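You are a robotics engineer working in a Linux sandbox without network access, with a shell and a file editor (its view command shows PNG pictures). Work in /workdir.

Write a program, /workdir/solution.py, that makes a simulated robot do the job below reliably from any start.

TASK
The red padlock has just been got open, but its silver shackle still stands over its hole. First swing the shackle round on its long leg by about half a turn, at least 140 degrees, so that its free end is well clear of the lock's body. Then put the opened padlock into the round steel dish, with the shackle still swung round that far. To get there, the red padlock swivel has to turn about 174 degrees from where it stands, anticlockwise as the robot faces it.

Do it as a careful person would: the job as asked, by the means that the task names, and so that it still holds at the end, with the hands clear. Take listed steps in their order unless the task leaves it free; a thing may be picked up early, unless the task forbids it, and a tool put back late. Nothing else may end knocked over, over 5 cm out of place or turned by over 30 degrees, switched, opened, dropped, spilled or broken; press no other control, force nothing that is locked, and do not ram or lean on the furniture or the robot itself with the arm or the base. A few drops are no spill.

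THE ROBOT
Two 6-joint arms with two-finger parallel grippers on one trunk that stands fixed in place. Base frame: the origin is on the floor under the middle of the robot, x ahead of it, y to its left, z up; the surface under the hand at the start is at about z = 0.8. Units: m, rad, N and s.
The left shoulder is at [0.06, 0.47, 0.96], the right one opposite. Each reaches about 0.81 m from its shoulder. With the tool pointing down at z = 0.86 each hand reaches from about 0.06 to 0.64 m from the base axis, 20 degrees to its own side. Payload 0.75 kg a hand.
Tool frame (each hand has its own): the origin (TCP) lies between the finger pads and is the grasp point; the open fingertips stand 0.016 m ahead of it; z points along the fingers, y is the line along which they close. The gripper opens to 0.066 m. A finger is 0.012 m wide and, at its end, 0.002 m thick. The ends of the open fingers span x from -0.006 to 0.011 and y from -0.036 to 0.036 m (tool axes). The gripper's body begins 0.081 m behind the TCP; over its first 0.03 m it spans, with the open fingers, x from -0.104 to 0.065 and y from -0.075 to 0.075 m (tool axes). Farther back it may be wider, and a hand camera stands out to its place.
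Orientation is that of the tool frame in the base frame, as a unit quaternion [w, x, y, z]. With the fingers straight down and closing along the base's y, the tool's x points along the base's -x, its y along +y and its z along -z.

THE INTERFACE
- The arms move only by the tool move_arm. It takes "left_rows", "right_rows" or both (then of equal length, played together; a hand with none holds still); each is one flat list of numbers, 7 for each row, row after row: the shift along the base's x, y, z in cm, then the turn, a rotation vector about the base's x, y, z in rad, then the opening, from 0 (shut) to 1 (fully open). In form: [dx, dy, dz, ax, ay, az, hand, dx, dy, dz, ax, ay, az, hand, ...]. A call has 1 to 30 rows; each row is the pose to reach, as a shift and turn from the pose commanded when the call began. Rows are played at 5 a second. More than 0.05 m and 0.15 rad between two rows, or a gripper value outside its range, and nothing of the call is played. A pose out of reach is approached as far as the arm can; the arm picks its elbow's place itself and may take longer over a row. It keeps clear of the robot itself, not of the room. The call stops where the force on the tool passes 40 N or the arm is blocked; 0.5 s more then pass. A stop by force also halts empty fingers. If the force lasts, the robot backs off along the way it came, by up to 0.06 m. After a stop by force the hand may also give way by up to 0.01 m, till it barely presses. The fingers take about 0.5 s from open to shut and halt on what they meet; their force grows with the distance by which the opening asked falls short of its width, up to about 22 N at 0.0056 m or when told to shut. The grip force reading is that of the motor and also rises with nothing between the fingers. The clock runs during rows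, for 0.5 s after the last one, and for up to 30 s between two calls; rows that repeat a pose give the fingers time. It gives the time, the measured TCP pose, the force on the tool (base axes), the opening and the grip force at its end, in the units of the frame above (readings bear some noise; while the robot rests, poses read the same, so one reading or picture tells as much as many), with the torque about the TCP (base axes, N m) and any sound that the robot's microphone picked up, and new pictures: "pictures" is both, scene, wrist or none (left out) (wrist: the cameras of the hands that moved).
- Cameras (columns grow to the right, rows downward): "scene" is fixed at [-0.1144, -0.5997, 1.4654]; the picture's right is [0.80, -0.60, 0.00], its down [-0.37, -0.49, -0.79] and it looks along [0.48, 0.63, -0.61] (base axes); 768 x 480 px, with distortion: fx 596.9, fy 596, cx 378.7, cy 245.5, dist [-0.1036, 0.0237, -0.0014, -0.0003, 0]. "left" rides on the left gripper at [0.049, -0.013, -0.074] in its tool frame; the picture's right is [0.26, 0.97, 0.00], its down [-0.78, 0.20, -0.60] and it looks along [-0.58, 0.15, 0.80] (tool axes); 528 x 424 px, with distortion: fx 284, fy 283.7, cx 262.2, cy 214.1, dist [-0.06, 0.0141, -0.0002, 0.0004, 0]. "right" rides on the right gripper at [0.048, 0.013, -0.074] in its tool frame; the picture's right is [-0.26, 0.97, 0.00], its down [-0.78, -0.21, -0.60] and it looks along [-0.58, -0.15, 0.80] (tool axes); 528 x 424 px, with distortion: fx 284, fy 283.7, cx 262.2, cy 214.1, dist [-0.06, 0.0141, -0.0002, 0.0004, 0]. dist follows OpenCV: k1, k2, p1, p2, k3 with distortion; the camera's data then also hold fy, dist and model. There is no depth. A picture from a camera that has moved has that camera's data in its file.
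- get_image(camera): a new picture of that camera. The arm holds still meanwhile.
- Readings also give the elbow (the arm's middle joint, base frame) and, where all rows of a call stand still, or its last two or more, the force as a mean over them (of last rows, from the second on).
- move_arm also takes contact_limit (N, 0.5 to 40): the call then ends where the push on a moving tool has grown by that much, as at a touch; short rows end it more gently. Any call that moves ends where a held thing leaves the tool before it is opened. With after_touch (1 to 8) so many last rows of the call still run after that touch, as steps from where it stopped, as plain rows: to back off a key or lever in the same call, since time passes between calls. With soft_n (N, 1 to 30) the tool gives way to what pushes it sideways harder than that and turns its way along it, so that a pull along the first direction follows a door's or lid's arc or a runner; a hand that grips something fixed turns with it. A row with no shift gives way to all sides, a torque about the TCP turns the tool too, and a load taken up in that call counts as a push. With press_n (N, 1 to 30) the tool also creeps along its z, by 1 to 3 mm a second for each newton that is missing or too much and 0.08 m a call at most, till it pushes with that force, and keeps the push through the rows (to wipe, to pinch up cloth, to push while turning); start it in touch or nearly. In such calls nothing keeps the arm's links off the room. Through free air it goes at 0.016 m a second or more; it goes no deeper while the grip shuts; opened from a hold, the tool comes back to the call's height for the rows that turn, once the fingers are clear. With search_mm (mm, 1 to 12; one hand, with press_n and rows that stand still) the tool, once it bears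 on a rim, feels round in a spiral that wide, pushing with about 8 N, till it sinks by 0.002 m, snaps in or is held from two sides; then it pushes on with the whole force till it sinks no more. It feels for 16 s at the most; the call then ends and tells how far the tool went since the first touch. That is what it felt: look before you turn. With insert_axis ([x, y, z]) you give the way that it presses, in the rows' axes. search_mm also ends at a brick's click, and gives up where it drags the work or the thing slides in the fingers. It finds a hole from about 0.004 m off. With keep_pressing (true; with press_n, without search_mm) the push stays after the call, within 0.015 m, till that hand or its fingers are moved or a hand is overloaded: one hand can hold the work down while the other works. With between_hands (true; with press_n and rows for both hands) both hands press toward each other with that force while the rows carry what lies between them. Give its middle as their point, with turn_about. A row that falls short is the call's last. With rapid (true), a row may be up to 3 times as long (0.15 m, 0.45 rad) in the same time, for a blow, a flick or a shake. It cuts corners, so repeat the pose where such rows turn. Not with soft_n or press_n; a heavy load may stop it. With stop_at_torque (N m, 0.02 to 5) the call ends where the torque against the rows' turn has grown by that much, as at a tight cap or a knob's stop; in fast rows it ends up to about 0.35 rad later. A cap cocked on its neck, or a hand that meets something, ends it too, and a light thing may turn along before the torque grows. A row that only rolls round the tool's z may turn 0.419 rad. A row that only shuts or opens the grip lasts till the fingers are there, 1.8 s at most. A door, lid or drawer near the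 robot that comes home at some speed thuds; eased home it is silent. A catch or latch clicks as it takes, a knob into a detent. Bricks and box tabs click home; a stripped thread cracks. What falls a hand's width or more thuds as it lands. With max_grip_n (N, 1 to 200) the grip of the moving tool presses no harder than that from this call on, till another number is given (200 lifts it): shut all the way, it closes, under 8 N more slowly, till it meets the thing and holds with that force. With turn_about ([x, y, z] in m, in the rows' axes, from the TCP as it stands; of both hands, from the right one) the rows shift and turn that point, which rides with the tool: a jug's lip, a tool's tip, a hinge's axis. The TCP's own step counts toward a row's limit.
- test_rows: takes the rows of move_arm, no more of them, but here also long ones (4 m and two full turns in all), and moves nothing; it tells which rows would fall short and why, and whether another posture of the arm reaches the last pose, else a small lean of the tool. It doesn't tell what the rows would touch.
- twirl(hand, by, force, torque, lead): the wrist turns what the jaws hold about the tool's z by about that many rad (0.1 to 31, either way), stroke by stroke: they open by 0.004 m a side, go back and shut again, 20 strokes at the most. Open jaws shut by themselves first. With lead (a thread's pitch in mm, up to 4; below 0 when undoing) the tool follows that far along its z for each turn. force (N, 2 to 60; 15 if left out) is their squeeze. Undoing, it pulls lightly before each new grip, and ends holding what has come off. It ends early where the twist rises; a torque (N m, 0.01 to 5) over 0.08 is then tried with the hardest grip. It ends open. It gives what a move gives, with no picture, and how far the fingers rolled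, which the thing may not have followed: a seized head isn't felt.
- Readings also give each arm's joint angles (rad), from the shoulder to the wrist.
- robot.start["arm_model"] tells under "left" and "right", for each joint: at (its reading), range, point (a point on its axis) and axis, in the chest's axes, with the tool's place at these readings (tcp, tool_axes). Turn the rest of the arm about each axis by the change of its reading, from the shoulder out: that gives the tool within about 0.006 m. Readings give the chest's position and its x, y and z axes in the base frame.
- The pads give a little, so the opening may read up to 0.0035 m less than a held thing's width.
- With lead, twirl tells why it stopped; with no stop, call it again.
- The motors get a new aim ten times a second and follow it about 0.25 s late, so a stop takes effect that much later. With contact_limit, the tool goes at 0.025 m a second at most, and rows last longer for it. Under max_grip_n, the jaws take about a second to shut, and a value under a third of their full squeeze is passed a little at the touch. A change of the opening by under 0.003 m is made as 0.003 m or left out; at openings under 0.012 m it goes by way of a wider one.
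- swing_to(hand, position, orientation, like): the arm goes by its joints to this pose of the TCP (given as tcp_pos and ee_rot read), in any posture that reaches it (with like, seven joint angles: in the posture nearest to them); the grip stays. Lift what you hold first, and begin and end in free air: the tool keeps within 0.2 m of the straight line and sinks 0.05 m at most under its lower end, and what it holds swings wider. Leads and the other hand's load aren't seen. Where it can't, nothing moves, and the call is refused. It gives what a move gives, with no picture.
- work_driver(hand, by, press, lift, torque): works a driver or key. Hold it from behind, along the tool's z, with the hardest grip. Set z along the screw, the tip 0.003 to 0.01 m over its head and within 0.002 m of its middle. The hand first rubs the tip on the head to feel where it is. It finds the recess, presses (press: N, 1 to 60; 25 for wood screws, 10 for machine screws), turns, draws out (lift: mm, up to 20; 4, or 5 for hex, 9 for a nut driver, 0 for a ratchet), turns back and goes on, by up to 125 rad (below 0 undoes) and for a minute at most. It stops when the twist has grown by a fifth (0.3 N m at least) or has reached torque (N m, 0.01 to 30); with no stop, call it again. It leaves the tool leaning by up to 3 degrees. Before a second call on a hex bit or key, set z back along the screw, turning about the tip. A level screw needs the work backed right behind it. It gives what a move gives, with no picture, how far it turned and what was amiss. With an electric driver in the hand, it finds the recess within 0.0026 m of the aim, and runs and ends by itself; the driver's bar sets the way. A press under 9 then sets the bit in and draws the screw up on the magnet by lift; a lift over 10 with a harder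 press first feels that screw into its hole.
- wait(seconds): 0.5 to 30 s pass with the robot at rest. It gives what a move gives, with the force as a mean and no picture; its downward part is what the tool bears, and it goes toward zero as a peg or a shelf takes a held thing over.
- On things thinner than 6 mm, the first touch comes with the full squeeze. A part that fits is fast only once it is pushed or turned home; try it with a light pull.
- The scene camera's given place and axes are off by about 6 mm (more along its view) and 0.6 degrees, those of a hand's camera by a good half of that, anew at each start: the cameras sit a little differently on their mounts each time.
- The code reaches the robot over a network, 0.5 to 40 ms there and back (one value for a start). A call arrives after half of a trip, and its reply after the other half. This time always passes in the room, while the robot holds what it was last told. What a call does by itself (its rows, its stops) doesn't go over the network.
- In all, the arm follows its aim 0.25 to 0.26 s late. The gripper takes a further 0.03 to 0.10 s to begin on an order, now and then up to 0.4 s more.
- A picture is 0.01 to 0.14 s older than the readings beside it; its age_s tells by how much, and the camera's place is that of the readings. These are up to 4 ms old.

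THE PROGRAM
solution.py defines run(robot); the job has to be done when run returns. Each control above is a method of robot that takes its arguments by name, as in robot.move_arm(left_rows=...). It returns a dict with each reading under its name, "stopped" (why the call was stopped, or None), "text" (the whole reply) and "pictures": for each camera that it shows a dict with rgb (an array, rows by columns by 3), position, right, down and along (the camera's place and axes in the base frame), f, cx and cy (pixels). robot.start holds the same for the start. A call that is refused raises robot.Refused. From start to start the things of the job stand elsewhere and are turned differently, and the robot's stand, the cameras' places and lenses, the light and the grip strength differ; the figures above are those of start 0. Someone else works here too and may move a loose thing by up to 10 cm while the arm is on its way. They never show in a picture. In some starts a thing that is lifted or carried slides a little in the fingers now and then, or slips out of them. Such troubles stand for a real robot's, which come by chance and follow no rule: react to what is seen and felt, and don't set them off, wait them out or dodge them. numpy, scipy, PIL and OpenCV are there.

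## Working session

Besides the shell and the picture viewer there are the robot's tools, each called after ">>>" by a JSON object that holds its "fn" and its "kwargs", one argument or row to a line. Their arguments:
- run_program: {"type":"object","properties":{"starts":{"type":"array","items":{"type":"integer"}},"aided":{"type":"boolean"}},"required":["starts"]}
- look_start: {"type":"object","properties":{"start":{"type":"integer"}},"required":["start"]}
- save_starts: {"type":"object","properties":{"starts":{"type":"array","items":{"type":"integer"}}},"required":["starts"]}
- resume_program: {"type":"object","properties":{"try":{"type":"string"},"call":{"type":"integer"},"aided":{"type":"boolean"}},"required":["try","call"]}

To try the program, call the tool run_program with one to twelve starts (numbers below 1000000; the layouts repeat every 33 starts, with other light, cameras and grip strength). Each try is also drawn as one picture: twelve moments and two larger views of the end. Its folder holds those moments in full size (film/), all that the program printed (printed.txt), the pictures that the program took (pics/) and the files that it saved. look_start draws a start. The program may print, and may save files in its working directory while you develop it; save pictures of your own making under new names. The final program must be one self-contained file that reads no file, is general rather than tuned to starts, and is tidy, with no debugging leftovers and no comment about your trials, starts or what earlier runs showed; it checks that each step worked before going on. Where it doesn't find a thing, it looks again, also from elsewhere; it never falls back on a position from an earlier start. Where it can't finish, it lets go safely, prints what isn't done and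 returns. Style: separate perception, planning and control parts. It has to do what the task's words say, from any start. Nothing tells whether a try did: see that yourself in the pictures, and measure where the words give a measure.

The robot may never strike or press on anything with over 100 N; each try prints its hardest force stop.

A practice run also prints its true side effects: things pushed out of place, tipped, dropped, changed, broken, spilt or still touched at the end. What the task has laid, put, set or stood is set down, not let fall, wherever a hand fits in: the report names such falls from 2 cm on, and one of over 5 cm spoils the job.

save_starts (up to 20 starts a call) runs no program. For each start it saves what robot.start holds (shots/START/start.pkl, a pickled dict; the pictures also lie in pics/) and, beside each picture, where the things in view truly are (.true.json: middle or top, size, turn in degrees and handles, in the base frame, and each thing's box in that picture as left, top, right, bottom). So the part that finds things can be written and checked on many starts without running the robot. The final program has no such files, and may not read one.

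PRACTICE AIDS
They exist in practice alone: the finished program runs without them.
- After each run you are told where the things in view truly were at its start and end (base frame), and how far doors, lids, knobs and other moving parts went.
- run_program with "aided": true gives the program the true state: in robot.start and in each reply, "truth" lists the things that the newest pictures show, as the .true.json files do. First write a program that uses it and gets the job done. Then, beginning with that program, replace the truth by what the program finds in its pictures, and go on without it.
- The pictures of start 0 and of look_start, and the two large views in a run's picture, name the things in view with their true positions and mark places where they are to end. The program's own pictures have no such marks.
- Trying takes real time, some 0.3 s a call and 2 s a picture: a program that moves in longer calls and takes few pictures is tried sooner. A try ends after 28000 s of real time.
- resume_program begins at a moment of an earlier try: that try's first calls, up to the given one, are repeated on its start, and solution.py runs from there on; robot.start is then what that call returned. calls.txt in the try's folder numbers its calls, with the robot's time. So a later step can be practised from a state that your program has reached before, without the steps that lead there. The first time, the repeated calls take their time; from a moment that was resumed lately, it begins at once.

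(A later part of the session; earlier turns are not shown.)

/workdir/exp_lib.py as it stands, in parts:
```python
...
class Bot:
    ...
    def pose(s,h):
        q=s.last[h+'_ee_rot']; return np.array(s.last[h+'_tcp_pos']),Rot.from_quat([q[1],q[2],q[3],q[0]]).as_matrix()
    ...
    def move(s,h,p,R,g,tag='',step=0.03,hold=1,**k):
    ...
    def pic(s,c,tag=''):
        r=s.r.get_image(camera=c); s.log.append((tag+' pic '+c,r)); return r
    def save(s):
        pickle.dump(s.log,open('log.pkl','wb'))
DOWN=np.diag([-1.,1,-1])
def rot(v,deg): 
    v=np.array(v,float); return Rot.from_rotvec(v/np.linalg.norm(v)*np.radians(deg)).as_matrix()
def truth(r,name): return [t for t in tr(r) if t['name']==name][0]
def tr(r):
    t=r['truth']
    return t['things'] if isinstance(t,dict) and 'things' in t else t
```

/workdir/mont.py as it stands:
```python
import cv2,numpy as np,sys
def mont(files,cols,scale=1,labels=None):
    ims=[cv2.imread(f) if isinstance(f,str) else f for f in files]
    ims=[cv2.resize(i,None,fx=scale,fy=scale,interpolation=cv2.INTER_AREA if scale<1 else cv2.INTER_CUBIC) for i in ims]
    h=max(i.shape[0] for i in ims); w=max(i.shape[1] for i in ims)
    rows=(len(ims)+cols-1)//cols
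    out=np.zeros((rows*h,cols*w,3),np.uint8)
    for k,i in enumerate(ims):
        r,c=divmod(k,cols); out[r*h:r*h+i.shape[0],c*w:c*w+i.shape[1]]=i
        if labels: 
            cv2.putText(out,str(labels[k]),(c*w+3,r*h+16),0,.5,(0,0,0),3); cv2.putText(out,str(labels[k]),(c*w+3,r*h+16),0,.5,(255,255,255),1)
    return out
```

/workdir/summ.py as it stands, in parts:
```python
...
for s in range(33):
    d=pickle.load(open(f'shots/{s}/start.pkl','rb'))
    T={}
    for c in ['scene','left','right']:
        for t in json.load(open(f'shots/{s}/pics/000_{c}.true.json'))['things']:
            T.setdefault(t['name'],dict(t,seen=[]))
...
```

```bash
cd /workdir; cat exp_lib.py > solution.py; cat >> solution.py <<'E'
def frame(az,tilt): return rot([0,0,1],az)@rot([0,1,0],-tilt)@DOWN
def run(robot):
    b=Bot(robot)
    try: go(b,robot)
    finally: b.save()
def show(r):
    for t in tr(r):
        if t['name'].startswith('red'): print('    ',t)
def go(b,robot):
    c=np.array(truth(robot.start,'red padlock')['centre'])
    R=frame(0,15)
    b.move('right',[0.33,-0.25,1.05],DOWN,1,'away')
    for dz in [0.07,0.03,0.03]:
        b.move('left',c+[0,0.002,0]-R[:,2]*dz,R,1,'app')
    b.move('left',c+[0,0.002,0],R,1,'down',step=0.004,contact_limit=5)
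    p,_=b.pose('left')
    b.move('left',p+[0,0,.002],R,0,'close',hold=5,pictures='wrist')
    b.move('left',p+[0,0,.03],R,0,'lift',pictures='wrist')
    R2=frame(-90,15); p2=c+rot([0,0,1],-90)@(p-c)
    b.move('left',p2+[0,0,.02],R2,0,'turn')
    r=b.move('left',p2+[0,0,.02],R2,0,'turn',pictures='both'); show(r)
    b.move('left',p2+[0,0,-.01],R2,0,'down',step=0.004,contact_limit=5)
    p,_=b.pose('left')
    r=b.move('left',p,R2,1,'open',hold=4,pictures='wrist')
    b.move('left',p+[0,.03,.08],R2,1,'up',pictures='wrist')
    r=b.move('left',p+[0,.16,.13],frame(-90,45),0,'up',pictures='both'); show(r)
    c=np.array(truth(r,'red padlock')['centre'])
    R=frame(90,30)
    for dz in [0.14,0.07,0.035,0.035]:
        b.move('right',c+[0,0.003,0]-R[:,2]*dz,R,1,'app',pictures='wrist')
    b.move('right',c+[0,0.003,0],R,1,'down',step=0.004,contact_limit=5,pictures='both')
    p,_=b.pose('right')
    b.move('right',p+[0,0,.002],R,0,'close',hold=5,pictures='both')
    b.move('right',p+[0,0,.03],R,0,'lift')
    R=frame(90,55); p=np.array([.39,.07,.88])
    b.move('right',p,R,0,'tilt')
    r=b.move('right',p,R,0,'tilt',pictures='both'); show(r)
    a=np.array([0,np.cos(np.radians(25)),np.sin(np.radians(25))])
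    RL=frame(-90,65)
    for d in [.16,.11,.11]:
        b.move('left',p+a*d,RL,0,'papp',pictures='both')
    b.pic('right')
E
```

```text
(no output)
```

>>> {"fn": "run_program", "kwargs": {
  "starts": [1],
  "aided": true
}}

```text
start 1: the program ran to its end; ended at 38 s after 26 calls; force stops 0; side effects: none; picture: runs/004_start1/film.png
truly, at the start (base frame, m): red padlock middle [0.389, 0.1, 0.808], turned -90.0 degrees; steel parts dish middle [0.287, -0.091, 0.821], turned -163.0 degrees; red padlock key middle [0.407, 0.1, 0.808], turned -90.0 degrees; red padlock shackle middle [0.354, 0.101, 0.807], slid to 0.008 (shut 0.0, open 0.008); twenty-two millimetre spanner middle [0.488, -0.139, 0.804], turned -88.0 degrees; blue padlock middle [0.612, 0.142, 0.809], turned -65.0 degrees; blue padlock key middle [0.631, 0.15, 0.809], turned -65.0 degrees; vice jaw middle [0.57, 0.52, 0.87], slid to -0.0 (shut 0.0, open 0.08); small padlock shackle middle [0.646, -0.232, 0.844], slid to 0.0001 (shut 0.0, open 0.008); small padlock middle [0.646, -0.232, 0.816], turned 145.0 degrees; twenty-four millimetre spanner middle [0.496, -0.415, 0.805], turned 91.0 degrees; vice screw bar middle [0.57, 0.595, 0.846], turned to -0.0 degrees (shut 0.0, open 200.0); seventeen millimetre spanner middle [0.721, -0.143, 0.803], turned -109.0 degrees
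truly, at the end (base frame, m): red padlock middle [0.386, 0.111, 0.808], turned -89.0 degrees; steel parts dish middle [0.287, -0.091, 0.821], turned -163.0 degrees; red padlock key middle [0.404, 0.112, 0.808], turned -89.0 degrees; red padlock shackle middle [0.351, 0.111, 0.806], slid to 0.008 (shut 0.0, open 0.008); blue padlock middle [0.612, 0.142, 0.809], turned -65.0 degrees; twenty-two millimetre spanner middle [0.488, -0.139, 0.804], turned -88.0 degrees; small padlock shackle middle [0.646, -0.232, 0.844], slid to 0.0001 (shut 0.0, open 0.008); vice jaw middle [0.57, 0.52, 0.87], slid to -0.0 (shut 0.0, open 0.08); small padlock middle [0.646, -0.232, 0.816], turned 145.0 degrees; seventeen millimetre spanner middle [0.721, -0.143, 0.803], turned -109.0 degrees
truly, parts that move: red padlock shackle slides from 0 (shut) to 8 (open) mm: 8 at the start, 8 to 8 on the way, 8 at the end; vice jaw slides from 0 (shut) to 80 (open) mm: -0 at the start, -0 to -0 on the way, -0 at the end; small padlock shackle slides from 0 (shut) to 8 (open) mm: 0.1 at the start, 0.1 to 0.1 on the way, 0.1 at the end; vice screw bar turns from 0 (shut) to 200 (open) degrees: -0 at the start, -0 to -0 on the way, -0 at the end; blue padlock shackle slides from 0 (shut) to 9 (open) mm: 0.1 at the start, 0.1 to 0.1 on the way, 0.1 at the end
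ck shackle', 'centre': [0.351, 0.111, 0.806], 'handles': [[0.34, 0.11, 0.806]], 'moves': 'slides', 'axis': [-1.0, -0.03, 0.0], 'now': 0.008, 'shut_open': [0.0, 0.008]}
app right t 25.4 p [0.386  0.039  0.9241] err mm [ 0.     -5.     -5.1436] rot err deg [-0.2  1.1 -0.3] F [-15.2, -19.5, -3.3] gap 0.0659 0.0 None
app right t 26.7 p [0.3831 0.0791 0.8678] err mm [-2.9     0.1    -0.8218] rot err deg [-0.4  0.2  0.7] F [-14.7, -20.4, 0.9] gap 0.0659 0.1 None
app right t 27.8 p [0.3875 0.0957 0.8376] err mm [ 1.5    -0.8    -0.7109] rot err deg [-0.   0.1  0.2] F [-15.1, -23.6, 1.4] gap 0.0659 0.0 None
app right t 28.7 p [0.3866 0.0986 0.8384] err mm [0.6    2.1    0.0891] rot err deg [ 0.3 -0.1 -0.1] F [3.1, 2.1, 2.2] gap 0.0659 0.2 None
down right t 29.7 p [0.3867 0.0991 0.8374] err mm [  0.7 -14.9  29.4] rot err deg [ 0.4 -0.2 -0.1] F [-1.6, -2.9, -0.1] gap 0.0659 0.0 stopped in row 2 (right hand): the force on the tool changed by as much as was asked; the commanded pose now lies on the row's line, as far along as the tool got
close right t 31.5 p [0.3862 0.0979 0.8406] err mm [-0.5 -1.2  1.2] rot err deg [-0.3  0.1 -0.1] F [-12.6, -18.0, -1.0] gap 0.0 25.1 None
lift right t 32.4 p [0.3838 0.0968 0.8476] err mm [ -2.9  -2.3 -19.8] rot err deg [-1.1  1.1  0. ] F [-5.5, -6.6, -7.0] gap 0.0 25.1 None
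tilt right t 33.9 p [0.3922 0.0758 0.8873] err mm [2.2 5.8 7.3] rot err deg [ 0.4  0.  -0.4] F [14.3, 16.9, -5.9] gap 0.0 25.7 None
tilt right t 34.8 p [0.3893 0.0693 0.8811] err mm [-0.7 -0.7  1.1] rot err deg [ 0.5 -0.  -0.3] F [14.6, 16.2, -6.5] gap 0.0 25.5 None
     {'name': 'red padlock', 'centre': [0.386, 0.111, 0.808], 'size': [0.038, 0.015, 0.033], 'yaw': -89.0, 'tilt': 90, 'foot_top_z': [0.8, 0.815]}
     {'name': 'red padlock key', 'centre': [0.404, 0.112, 0.808], 'size': [0.021, 0.002, 0.038], 'yaw': -89.0, 'tilt': 90, 'foot_top_z': [0.807, 0.809]}
     {'name': 'red padlock shackle', 'centre': [0.351, 0.111, 0.806], 'handles': [[0.34, 0.11, 0.806]], 'moves': 'slides', 'axis': [-1.0, -0.03, 0.0], 'now': 0.008, 'shut_open': [0.0, 0.008]}
papp left t 36.2 p [0.3922 0.2151 0.9518] err mm [2.2    0.0908 4.1811] rot err deg [ 0.3 -0.9  0.4] F [3.2, -0.8, 5.4] gap 0.0 25.7 None
papp left t 37.3 p [0.385  0.172  0.9246] err mm [-5.      2.3061 -1.888 ] rot err deg [-0.1  0.7 -0. ] F [-12.5, 6.2, 3.4] gap 0.0 25.5 None
papp left t 38.2 p [0.3909 0.1696 0.9257] err mm [ 0.9    -0.0939 -0.788 ] rot err deg [-0.3  0.1 -0. ] F [-12.3, 5.9, 3.3] gap 0.0 25.6 None
```

```bash
cd /workdir; grep -v "'name'" runs/004_start1/printed.txt | head -14 | cut -c1-190; python -c "
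from mont import *
import glob
f=sorted(glob.glob('runs/004_start1/pics/*.png'))[3:]
print(len(f))
cv2.imwrite('v/a.png',mont([cv2.resize(cv2.imread(x),(528,424)) for x in f[:8]],4,.8,[x[-14:] for x in f]))"
```

```text
away right t 1.9 p [ 0.3323 -0.2484  1.0496] err mm [ 2.3  1.6 -0.4] rot err deg [-0.1  0.6  0. ] F [12.2, 10.8, 6.2] gap 0.0659 0.1 None
app left t 4.1 p [0.3678 0.1064 0.879 ] err mm [-3.0827  4.4     3.3852] rot err deg [ 0.  -0.2 -0.1] F [-4.9, 9.2, 2.2] gap 0.0659 0.0 None
app left t 5.2 p [0.3782 0.1024 0.8347] err mm [-3.0354  0.4    -2.2778] rot err deg [ 0.4 -0.1 -0.3] F [-9.8, 12.8, 3.3] gap 0.0659 0.1 None
app left t 6.2 p [0.3826 0.101  0.8372] err mm [ 1.3646 -1.      0.2222] rot err deg [-0.2 -0.2  0.1] F [-10.6, 14.3, 1.5] gap 0.0659 0.1 None
down left t 8.1 p [0.386  0.1015 0.8201] err mm [-3.  -0.5 12.1] rot err deg [0.  0.1 0. ] F [-6.8, 8.1, -0.4] gap 0.0659 0.0 stopped in row 7 (left hand): the force on the tool changed by a
close left t 9.8 p [0.386  0.1024 0.8214] err mm [ 0.   0.9 -0.7] rot err deg [0.4 0.3 0.2] F [-7.7, 10.8, 0.6] gap 0.0372 33.0 None
lift left t 11.5 p [0.3854 0.1035 0.8366] err mm [ -0.6   2.  -13.5] rot err deg [1.2 0.9 0.3] F [4.8, -7.1, 1.9] gap 0.0 25.4 stopped in row 2 (left hand): the held thing left the tool; the
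turn left t 15.0 p [0.3886 0.1037 0.8438] err mm [-1.9  0.7  3.7] rot err deg [0.  1.3 0.2] F [-13.9, 11.3, 0.8] gap 0.0 24.9 None
turn left t 15.9 p [0.3923 0.1017 0.8433] err mm [ 1.8 -1.3  3.2] rot err deg [-0.4  0.4  0.3] F [-2.5, 2.2, 5.2] gap 0.0 25.5 None
down left t 17.3 p [0.3931 0.102  0.835 ] err mm [ 2.6 -1.  24.9] rot err deg [ 0.   0.3 -0. ] F [3.5, -1.9, -2.2] gap 0.0 25.2 stopped in row 4 (left hand): the force on the tool changed by
open left t 18.8 p [0.3923 0.1033 0.8346] err mm [-0.8  1.3 -0.4] rot err deg [ 0.6  0.4 -0.1] F [7.8, -7.2, -1.0] gap 0.0659 0.0 None
up left t 20.1 p [0.3906 0.1291 0.904 ] err mm [ -2.5  -2.9 -11. ] rot err deg [ 0.9  1.1 -0.2] F [-2.8, 0.5, -9.4] gap 0.0659 0.0 None
up left t 21.9 p [0.3972 0.2584 0.9766] err mm [ 4.1 -3.6 11.6] rot err deg [-1.4 -0.3  1.2] F [16.0, -4.9, -2.4] gap 0.0 25.4 None
app right t 25.4 p [0.386  0.039  0.9241] err mm [ 0.     -5.     -5.1436] rot err deg [-0.2  1.1 -0.3] F [-15.2, -19.5, -3.3] gap 0.0659 0.0 None
25
```

View /workdir/v/a.png

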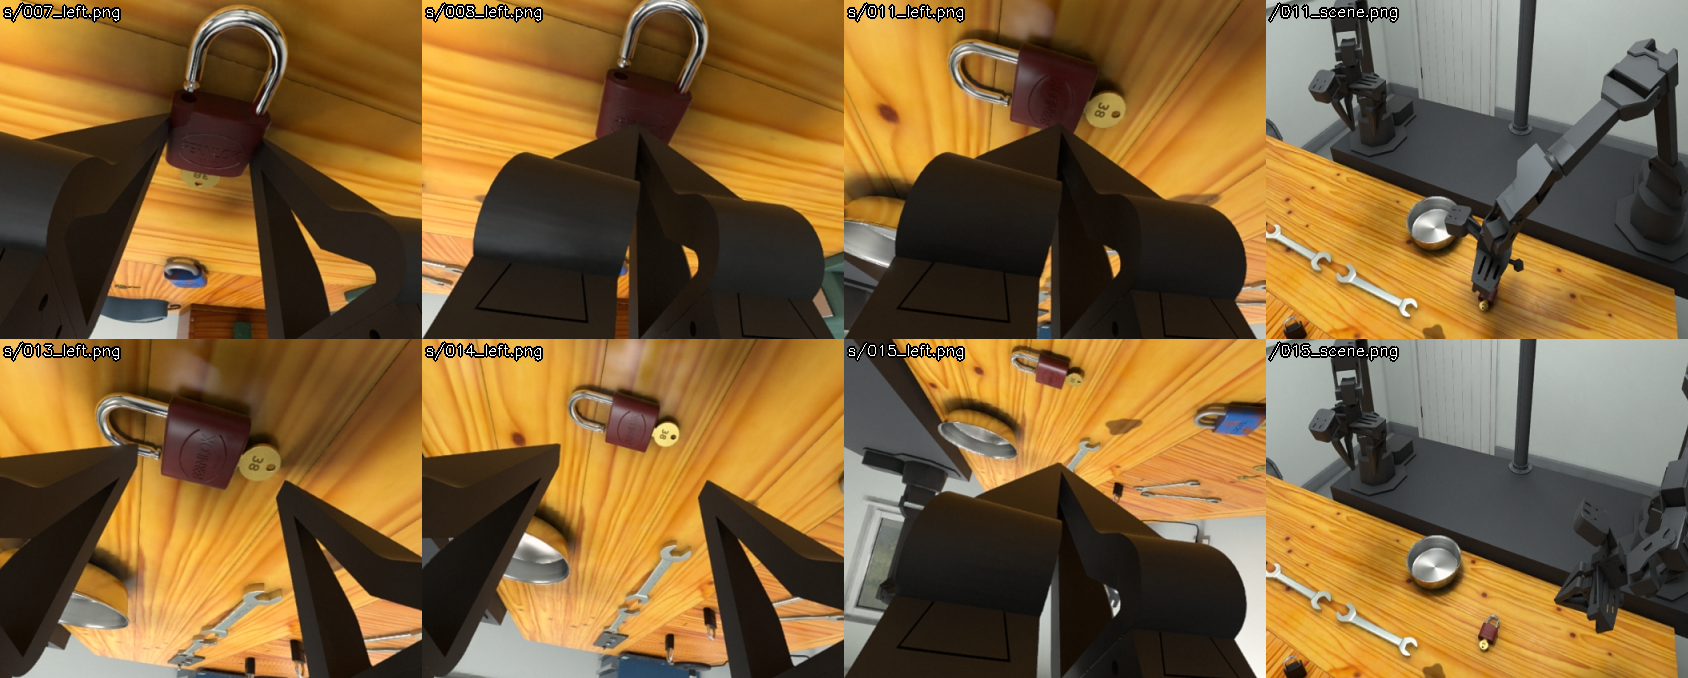

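```bash
cd /workdir
python - <<'E'
import pickle,numpy as np,cv2
from mont import *
a=cv2.imread('runs/004_start1/pics/007_left.png')[0:260,130:400]
a=(255*(a/255.)**0.6).astype(np.uint8)
b=cv2.imread('runs/004_start1/pics/013_left.png')[30:230,100:400]
b=(255*(b/255.)**0.6).astype(np.uint8)
cv2.imwrite('v/a.png',mont([a,b],2,3))
E
```

```text
(no output)
```

View /workdir/v/a.png

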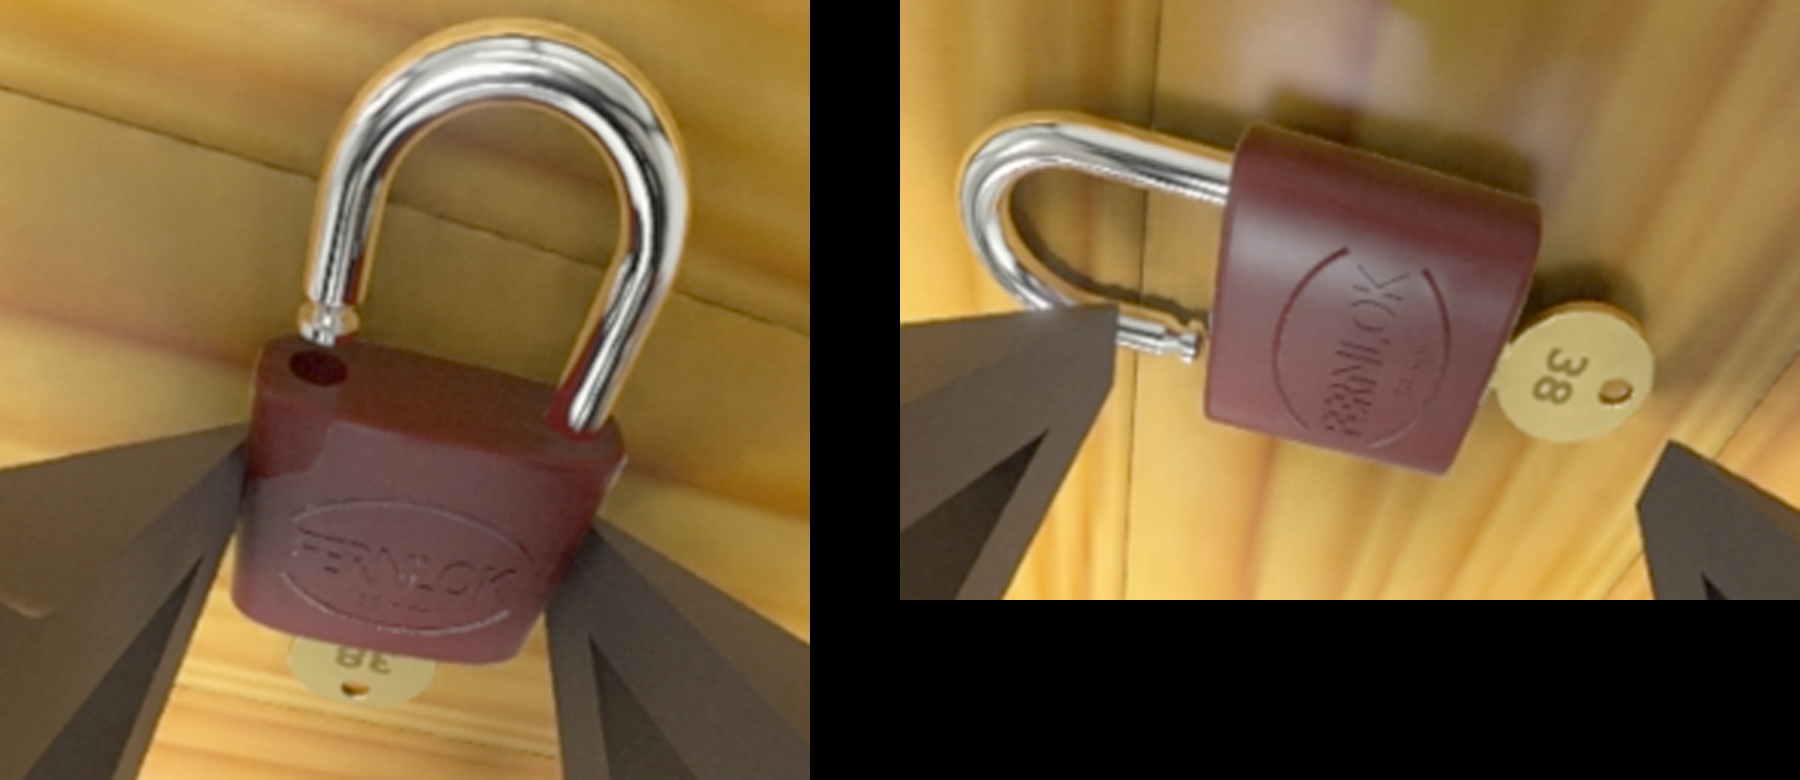

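```bash
cd /workdir; cat > col.py <<'E'
import pickle,numpy as np,cv2,json,glob
from mont import *
ims=[];L=[]
def feat(rgb):
    f=cv2.GaussianBlur(rgb.astype(np.float32),(0,0),0.8); r,g,b=f[...,0],f[...,1],f[...,2]
    s=r+g+b+15
    return (r-g)/s,(g-b)/s
H=np.zeros((200,200));Hb=np.zeros((200,200))
for s in range(33):
    d=pickle.load(open(f'shots/{s}/start.pkl','rb'))
    for c in ['scene','left','right']:
        T=[t for t in json.load(open(f'shots/{s}/pics/000_{c}.true.json'))['things'] if t['name']=='red padlock' and 'box' in t]
        rgb=d['pictures'][c]['rgb']; u,v=feat(rgb)
        h=lambda u,v:np.histogram2d(v.ravel(),u.ravel(),200,[[-.2,.6],[-.2,.6]])[0]
        if T:
            b=T[0]['box']; x,y=(b[0]+b[2])//2,(b[1]+b[3])//2; w=max(2,min(b[2]-b[0],b[3]-b[1])//4)
            if y-w>=0 and x-w>=0: H+=h(u[y-w:y+w,x-w:x+w],v[y-w:y+w,x-w:x+w])
            u=u.copy();u[max(0,b[1]):b[3],max(0,b[0]):b[2]]=9
        Hb+=h(u,v)
im=np.dstack([np.log1p(Hb)/np.log1p(Hb).max(),np.log1p(Hb)/np.log1p(Hb).max(),np.log1p(H)/np.log1p(H).max()])
im=cv2.resize((im*255).astype(np.uint8),None,fx=4,fy=4,interpolation=0)
for k in range(0,800,100):
    cv2.line(im,(k,0),(k,800),(90,90,90));cv2.line(im,(0,k),(800,k),(90,90,90))
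    cv2.putText(im,'%.1f'%(k/1000-.2),(k,12),0,.4,(255,255,255));cv2.putText(im,'%.1f'%(k/1000-.2),(0,k),0,.4,(255,255,255))
cv2.imwrite('v/a.png',im)
E
python col.py
```

```text
(no output)
```

View /workdir/v/a.png

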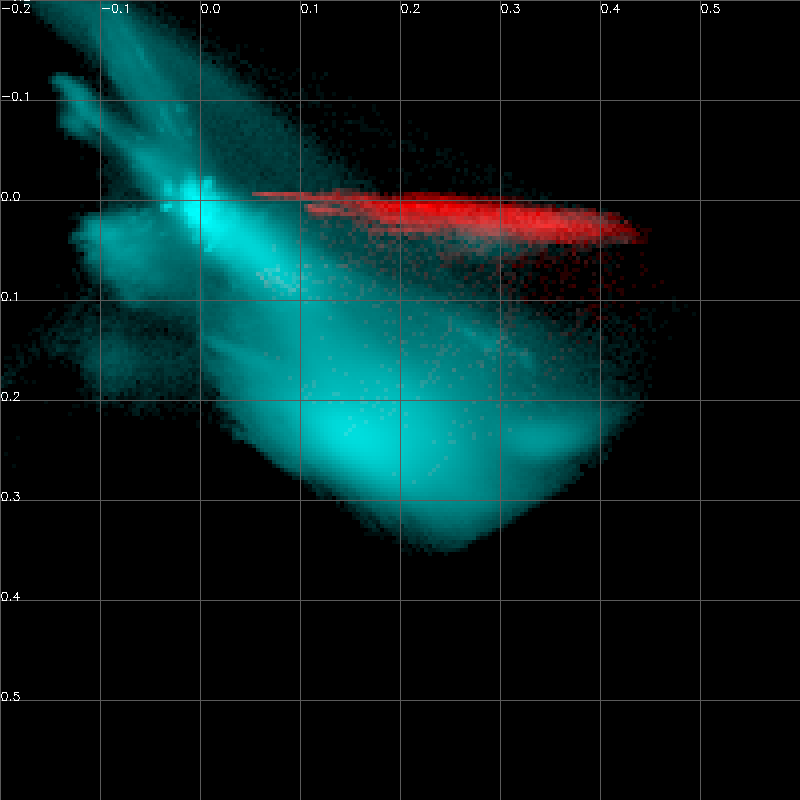

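```bash
cd /workdir; cat > tips.py <<'E'
import pickle,numpy as np,cv2
from scipy.spatial.transform import Rotation as Rot
from mont import *
np.set_printoptions(precision=4,suppress=True,linewidth=160)
ims=[]
for s in [1,5,9,12]:
  d=pickle.load(open(f'shots/{s}/start.pkl','rb'))
  for h in ['left','right']:
    p=d['pictures'][h]; q=d[h+'_ee_rot']; R=Rot.from_quat([*q[1:],q[0]]).as_matrix(); t=np.array(d[h+'_tcp_pos'])
    C=np.array([p['right'],p['down'],p['along']])@R; c=R.T@(p['position']-t)
    print(s,h,c,C[2],p['f'],p['cx'],p['cy'],p['dist'])
    K=np.array([[p['f'],0,p['cx']],[0,p['fy'],p['cy']],[0,0,1]])
    P=np.array([[x,y,.016] for x in(-.006,.006) for y in(-.035,-.033,.033,.035)])
    uv=cv2.projectPoints((P-c)@C.T,np.zeros(3),np.zeros(3),K,p['dist'])[0][:,0]
    im=(255*(p['rgb'][...,::-1]/255.)**.6).astype(np.uint8)
    im=cv2.resize(im[100:240,130:400],None,fx=3,fy=3,interpolation=cv2.INTER_CUBIC)
    for u,v in uv: cv2.circle(im,(int((u-130+.5)*3),int((v-100+.5)*3)),2,(255,0,0),-1)
    ims.append(im)
cv2.imwrite('v/a.png',mont(ims,2,.8))
E
python tips.py
```

```text
1 left [ 0.0485 -0.0123 -0.0732] [-0.5769  0.1533  0.8023] 284.0 262.2 214.1 [-0.06    0.0141 -0.0002  0.0004  0.    ]
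1 right [ 0.0479  0.0128 -0.0749] [-0.5782 -0.1527  0.8015] 284.0 262.2 214.1 [-0.06    0.0141 -0.0002  0.0004  0.    ]
5 left [ 0.0478 -0.0131 -0.0734] [-0.575   0.1518  0.8038] 284.0 262.2 214.1 [-0.06    0.0141 -0.0002  0.0004  0.    ]
5 right [ 0.0486  0.0124 -0.0746] [-0.5764 -0.1544  0.8024] 284.0 262.2 214.1 [-0.06    0.0141 -0.0002  0.0004  0.    ]
9 left [ 0.0483 -0.0121 -0.073 ] [-0.577   0.1527  0.8023] 284.0 262.2 214.1 [-0.06    0.0141 -0.0002  0.0004  0.    ]
9 right [ 0.0477  0.0125 -0.0748] [-0.5752 -0.153   0.8036] 284.0 262.2 214.1 [-0.06    0.0141 -0.0002  0.0004  0.    ]
12 left [ 0.0479 -0.0124 -0.0732] [-0.5764  0.1538  0.8025] 284.0 262.2 214.1 [-0.06    0.0141 -0.0002  0.0004  0.    ]
12 right [ 0.0468  0.0122 -0.0725] [-0.5758 -0.1523  0.8033] 284.0 262.2 214.1 [-0.06    0.0141 -0.0002  0.0004  0.    ]
```

View /workdir/v/a.png

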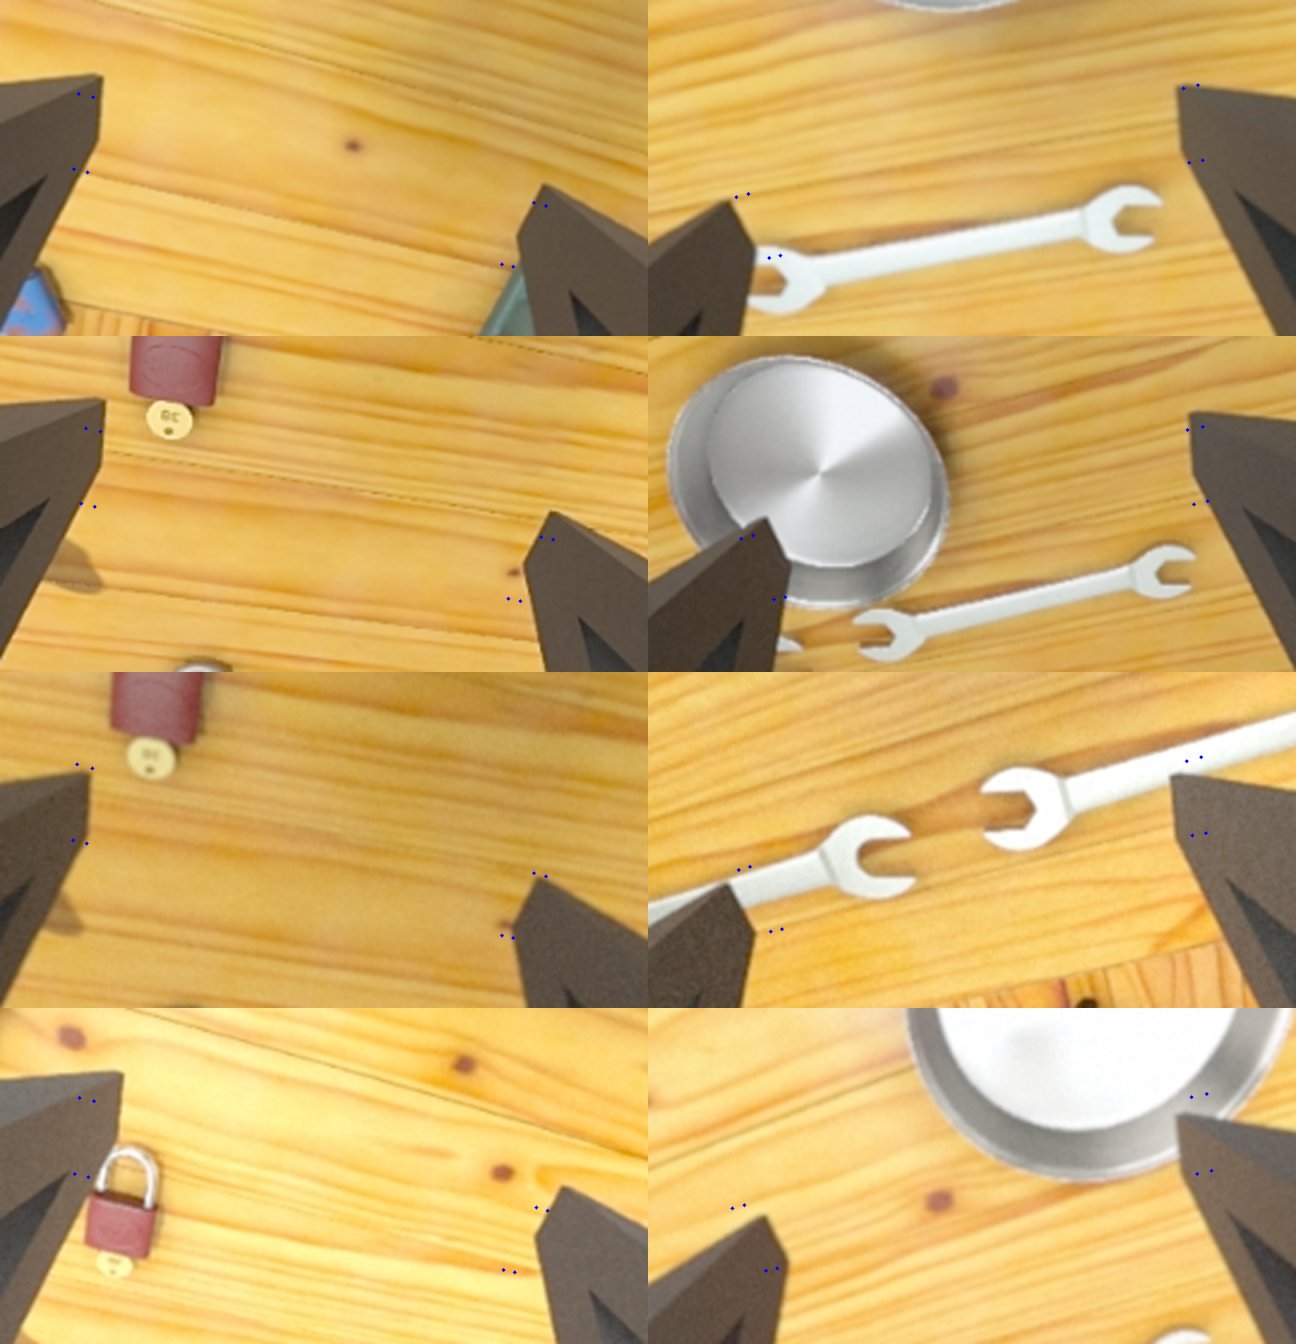

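```bash
cd /workdir; cat > fingercal.py <<'E'
import pickle,numpy as np,cv2
from scipy.spatial.transform import Rotation as Rot
from scipy.optimize import least_squares
np.set_printoptions(precision=4,suppress=True,linewidth=160)
data=[]
def line(pts):
    vx,vy,x,y=cv2.fitLine(np.float32(pts),cv2.DIST_HUBER,0,.01,.01).ravel(); return np.array([x,y]),np.array([vx,vy])
def refine(V,a,b,reach):
    d=(b-a)/np.linalg.norm(b-a); n=np.array([d[1],-d[0]])
    P=a+np.linspace(.15,.85,14)[:,None]*(b-a); o=np.arange(-reach,reach+.01,.5)
    G=(P[:,None]+o[None,:,None]*n).astype(np.float32); pr=cv2.remap(V,G[...,0],G[...,1],cv2.INTER_LINEAR)
    g=np.abs(np.gradient(pr,axis=1)); k=g.argmax(1); out=[]
    for i in range(len(P)):
        w=g[i]*(np.abs(o-o[k[i]])<=2); w=np.maximum(w-.3*w.max(),0); out.append(P[i]+n*(w@o)/w.sum())
    return np.array(out),g.max(1)
for s in range(33):
  d=pickle.load(open(f'shots/{s}/start.pkl','rb'))
  for h in ['left','right']:
    p=d['pictures'][h]; q=d[h+'_ee_rot']; R=Rot.from_quat([*q[1:],q[0]]).as_matrix(); t=np.array(d[h+'_tcp_pos'])
    C=np.array([p['right'],p['down'],p['along']])@R; c=R.T@(p['position']-t)
    V=cv2.GaussianBlur(p['rgb'].max(2).astype(np.float32),(0,0),.7)
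    # rough polylines in the left picture of start 1
    poly=[np.array([[92,141],[172.5,131],[171,158],[125,243]],float),np.array([[425,226],[356.5,177],[345.5,199],[361,285]],float)]
    if h=='right': poly=[np.c_[524.4-P[:,0],P[:,1]] for P in poly]
    E=[]
    for P in poly:
        m=np.zeros(V.shape,np.float32); cv2.fillPoly(m,[P.astype(np.int32)],1)
        x0,y0=int(P[1,0])-40,int(P[1,1])-20; T=m[y0:y0+70,x0:x0+80]
        S=cv2.matchTemplate((V[y0-22:y0+92,x0-22:x0+102]<75).astype(np.float32),T,cv2.TM_SQDIFF); j,i=np.unravel_index(S.argmin(),S.shape)
        P=P+[i-22,j-22]
        E.append([refine(V,P[k],P[k+1],5) for k in range(3)])
    data.append(dict(s=s,h=h,C=Rot.from_matrix(C).as_matrix(),c=c,K=np.array([[p['f'],0,p['cx']],[0,p['fy'],p['cy']],[0,0,1]]),dist=p['dist'],E=E))
print(set((d['K'][0,0],d['K'][0,2]) for d in data))
for h in ['left','right']: print(np.mean([d['c'] for d in data if d['h']==h],0),np.std([d['c'] for d in data if d['h']==h],0))
for d in data:
    d['N']=[[np.c_[cv2.undistortPoints(e[0][:,None].astype(float),d['K'],d['dist'])[:,0],np.ones(len(e[0]))] for e in f] for f in d['E']]
def shape(x): return np.array([[x[0],.033+x[1],-.014],[x[2],.033+x[6],.016+x[7]],[x[3],.033+x[6],.016+x[8]],[x[4],.033+x[5],-.014]])
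def res1(d,x,e):
    S=shape(x); C=Rot.from_rotvec(e[3:]).as_matrix()@d['C']; c=d['c']+e[:3]; r=[]
    for f,sg in zip(range(2),[-1,1] if d['h']=='left' else [1,-1]):
        Q=(S*[1,sg,1]-c)@C.T
        for k in range(3):
            n=np.cross(Q[k],Q[k+1]); n/=np.linalg.norm(n[:2]); r.append(d['N'][f][k]@n*284*(d['E'][f][k][1]>8))
    return np.r_[np.concatenate(r)/.8,e[:3]/.002,e[3:]/.004]
x0=np.array([.016,.015,.006,-.006,-.016,0,0,0,0]); sx=np.array([.02,.02,.003,.003,.02,.0005,.0003,.0003,.0003])
from scipy.sparse import lil_matrix
n=len(data); m=90; sp=lil_matrix((n*m+9,9+6*n)); sp[:,:9]=1
for i in range(n): sp[i*m:(i+1)*m,9+6*i:15+6*i]=1
F=lambda z:np.r_[np.concatenate([res1(d,z[:9],z[9+6*i:15+6*i]) for i,d in enumerate(data)]),(z[:9]-x0)/sx]
r=least_squares(F,np.r_[x0,np.zeros(6*n)],jac_sparsity=sp,loss='soft_l1',x_scale=.001,max_nfev=60)
print(shape(r.x)*1000); e=r.x[9:].reshape(-1,6); print(e.mean(0)*1000,e.std(0)*1000)
print(np.median(np.abs(r.fun[:-9].reshape(n,m)[:,:84]),1)*.8)
print([(d['s'],d['h'],(x[:3]*1000).round(1).tolist()) for d,x in zip(data,e)][:8])
E
time python fingercal.py
```

```text
{(np.float64(284.0), np.float64(262.2))}
[ 0.0485 -0.0128 -0.073 ] [0.0006 0.0006 0.0006]
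[ 0.0484  0.0129 -0.0743] [0.0007 0.0005 0.0007]
[[ 12.5129  52.7048 -14.    ]
 [  9.1244  32.8278  15.9177]
 [ -1.3371  32.8278  15.915 ]
 [-11.6811  35.5528 -14.    ]]
[ 0.0508  0.1153  0.444  -0.0513  0.4001  0.8748] [3.4363 2.1752 3.8975 1.3815 1.6229 7.203 ]
[0.1186 0.0337 0.0787 0.0974 0.0777 0.     0.0676 0.1471 0.0566 0.0901 0.1027 0.0994 0.0951 0.0745 0.     0.     0.1074 0.092  0.1069 0.0535 0.0632 0.0907
 0.0655 0.0884 0.     0.1096 0.0942 0.1185 0.0466 0.7615 0.112  0.0896 0.1028 0.1055 0.0681 0.1197 0.1041 0.0817 0.0414 0.0629 0.0544 0.1208 0.1156 0.1093
 0.116  0.095  0.0993 0.1385 0.0991 0.1152 0.1287 0.0769 0.1527 0.1251 0.0827 0.062  0.0703 0.1769 0.0589 0.0672 0.1248 0.0834 0.1201 0.0066 0.0659 0.0749]
[(0, 'left', [-1.7, 1.4, -0.3]), (0, 'right', [0.5, 0.9, 2.3]), (1, 'left', [-0.1, -0.6, -1.6]), (1, 'right', [0.8, 1.4, 3.0]), (2, 'left', [-0.3, 0.2, 1.9]), (2, 'right', [-4.8, 0.5, -3.1]), (3, 'left', [1.2, 1.1, -1.3]), (3, 'right', [-1.8, -3.7, 15.2])]
real	0m12.180s
user	0m11.996s
sys	0m0.179s
```

```bash
cd /workdir; cat >> fingercal.py <<'E'
good=[i for i,d in enumerate(data) if min(np.median(e_[1]) for f in d['E'] for e_ in f)>8 and np.abs(e[i,:3]).max()<.008 and np.percentile(np.abs(r.fun[i*m:i*m+84]),90)<.6]
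print(len(good)); data=[data[i] for i in good]
for d in data: d['c']=np.array([.0484,-.0128 if d['h']=='left' else .0128,-.0736])
n=len(data); sp=lil_matrix((n*m+9,9+6*n)); sp[:,:9]=1
for i in range(n): sp[i*m:(i+1)*m,9+6*i:15+6*i]=1
x0[5]=0; sx[5]=.005
r=least_squares(F,np.r_[x0,np.zeros(6*n)],jac_sparsity=sp,loss='soft_l1',x_scale=.001,max_nfev=100)
print(shape(r.x)*1000); e=r.x[9:].reshape(-1,6); print(e.mean(0)*1000,e.std(0)*1000)
for h in ['left','right']: print(h,np.mean([x for d,x in zip(data,e) if d['h']==h],0)*1000)
E
time python fingercal.py | tail -9
```

```text
[(0, 'left', [-1.7, 1.4, -0.3]), (0, 'right', [0.5, 0.9, 2.3]), (1, 'left', [-0.1, -0.6, -1.6]), (1, 'right', [0.8, 1.4, 3.0]), (2, 'left', [-0.3, 0.2, 1.9]), (2, 'right', [-4.8, 0.5, -3.1]), (3, 'left', [1.2, 1.1, -1.3]), (3, 'right', [-1.8, -3.7, 15.2])]
40
[[ 12.0304  52.297  -14.    ]
 [  8.4087  32.9146  15.958 ]
 [ -2.1374  32.9146  16.0106]
 [-12.4427  35.6386 -14.    ]]
[-0.1858 -0.0442  0.1682 -0.1041  0.3322 -0.0523] [2.7745 1.7232 2.8527 1.416  1.3739 4.2803]
left [-0.2738  0.0569  1.0091 -0.1455  0.2588  0.8583]
right [-0.0668 -0.181  -0.9695 -0.0481  0.4315 -1.2843]
real	0m18.786s
user	0m18.860s
sys	0m0.076s
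```

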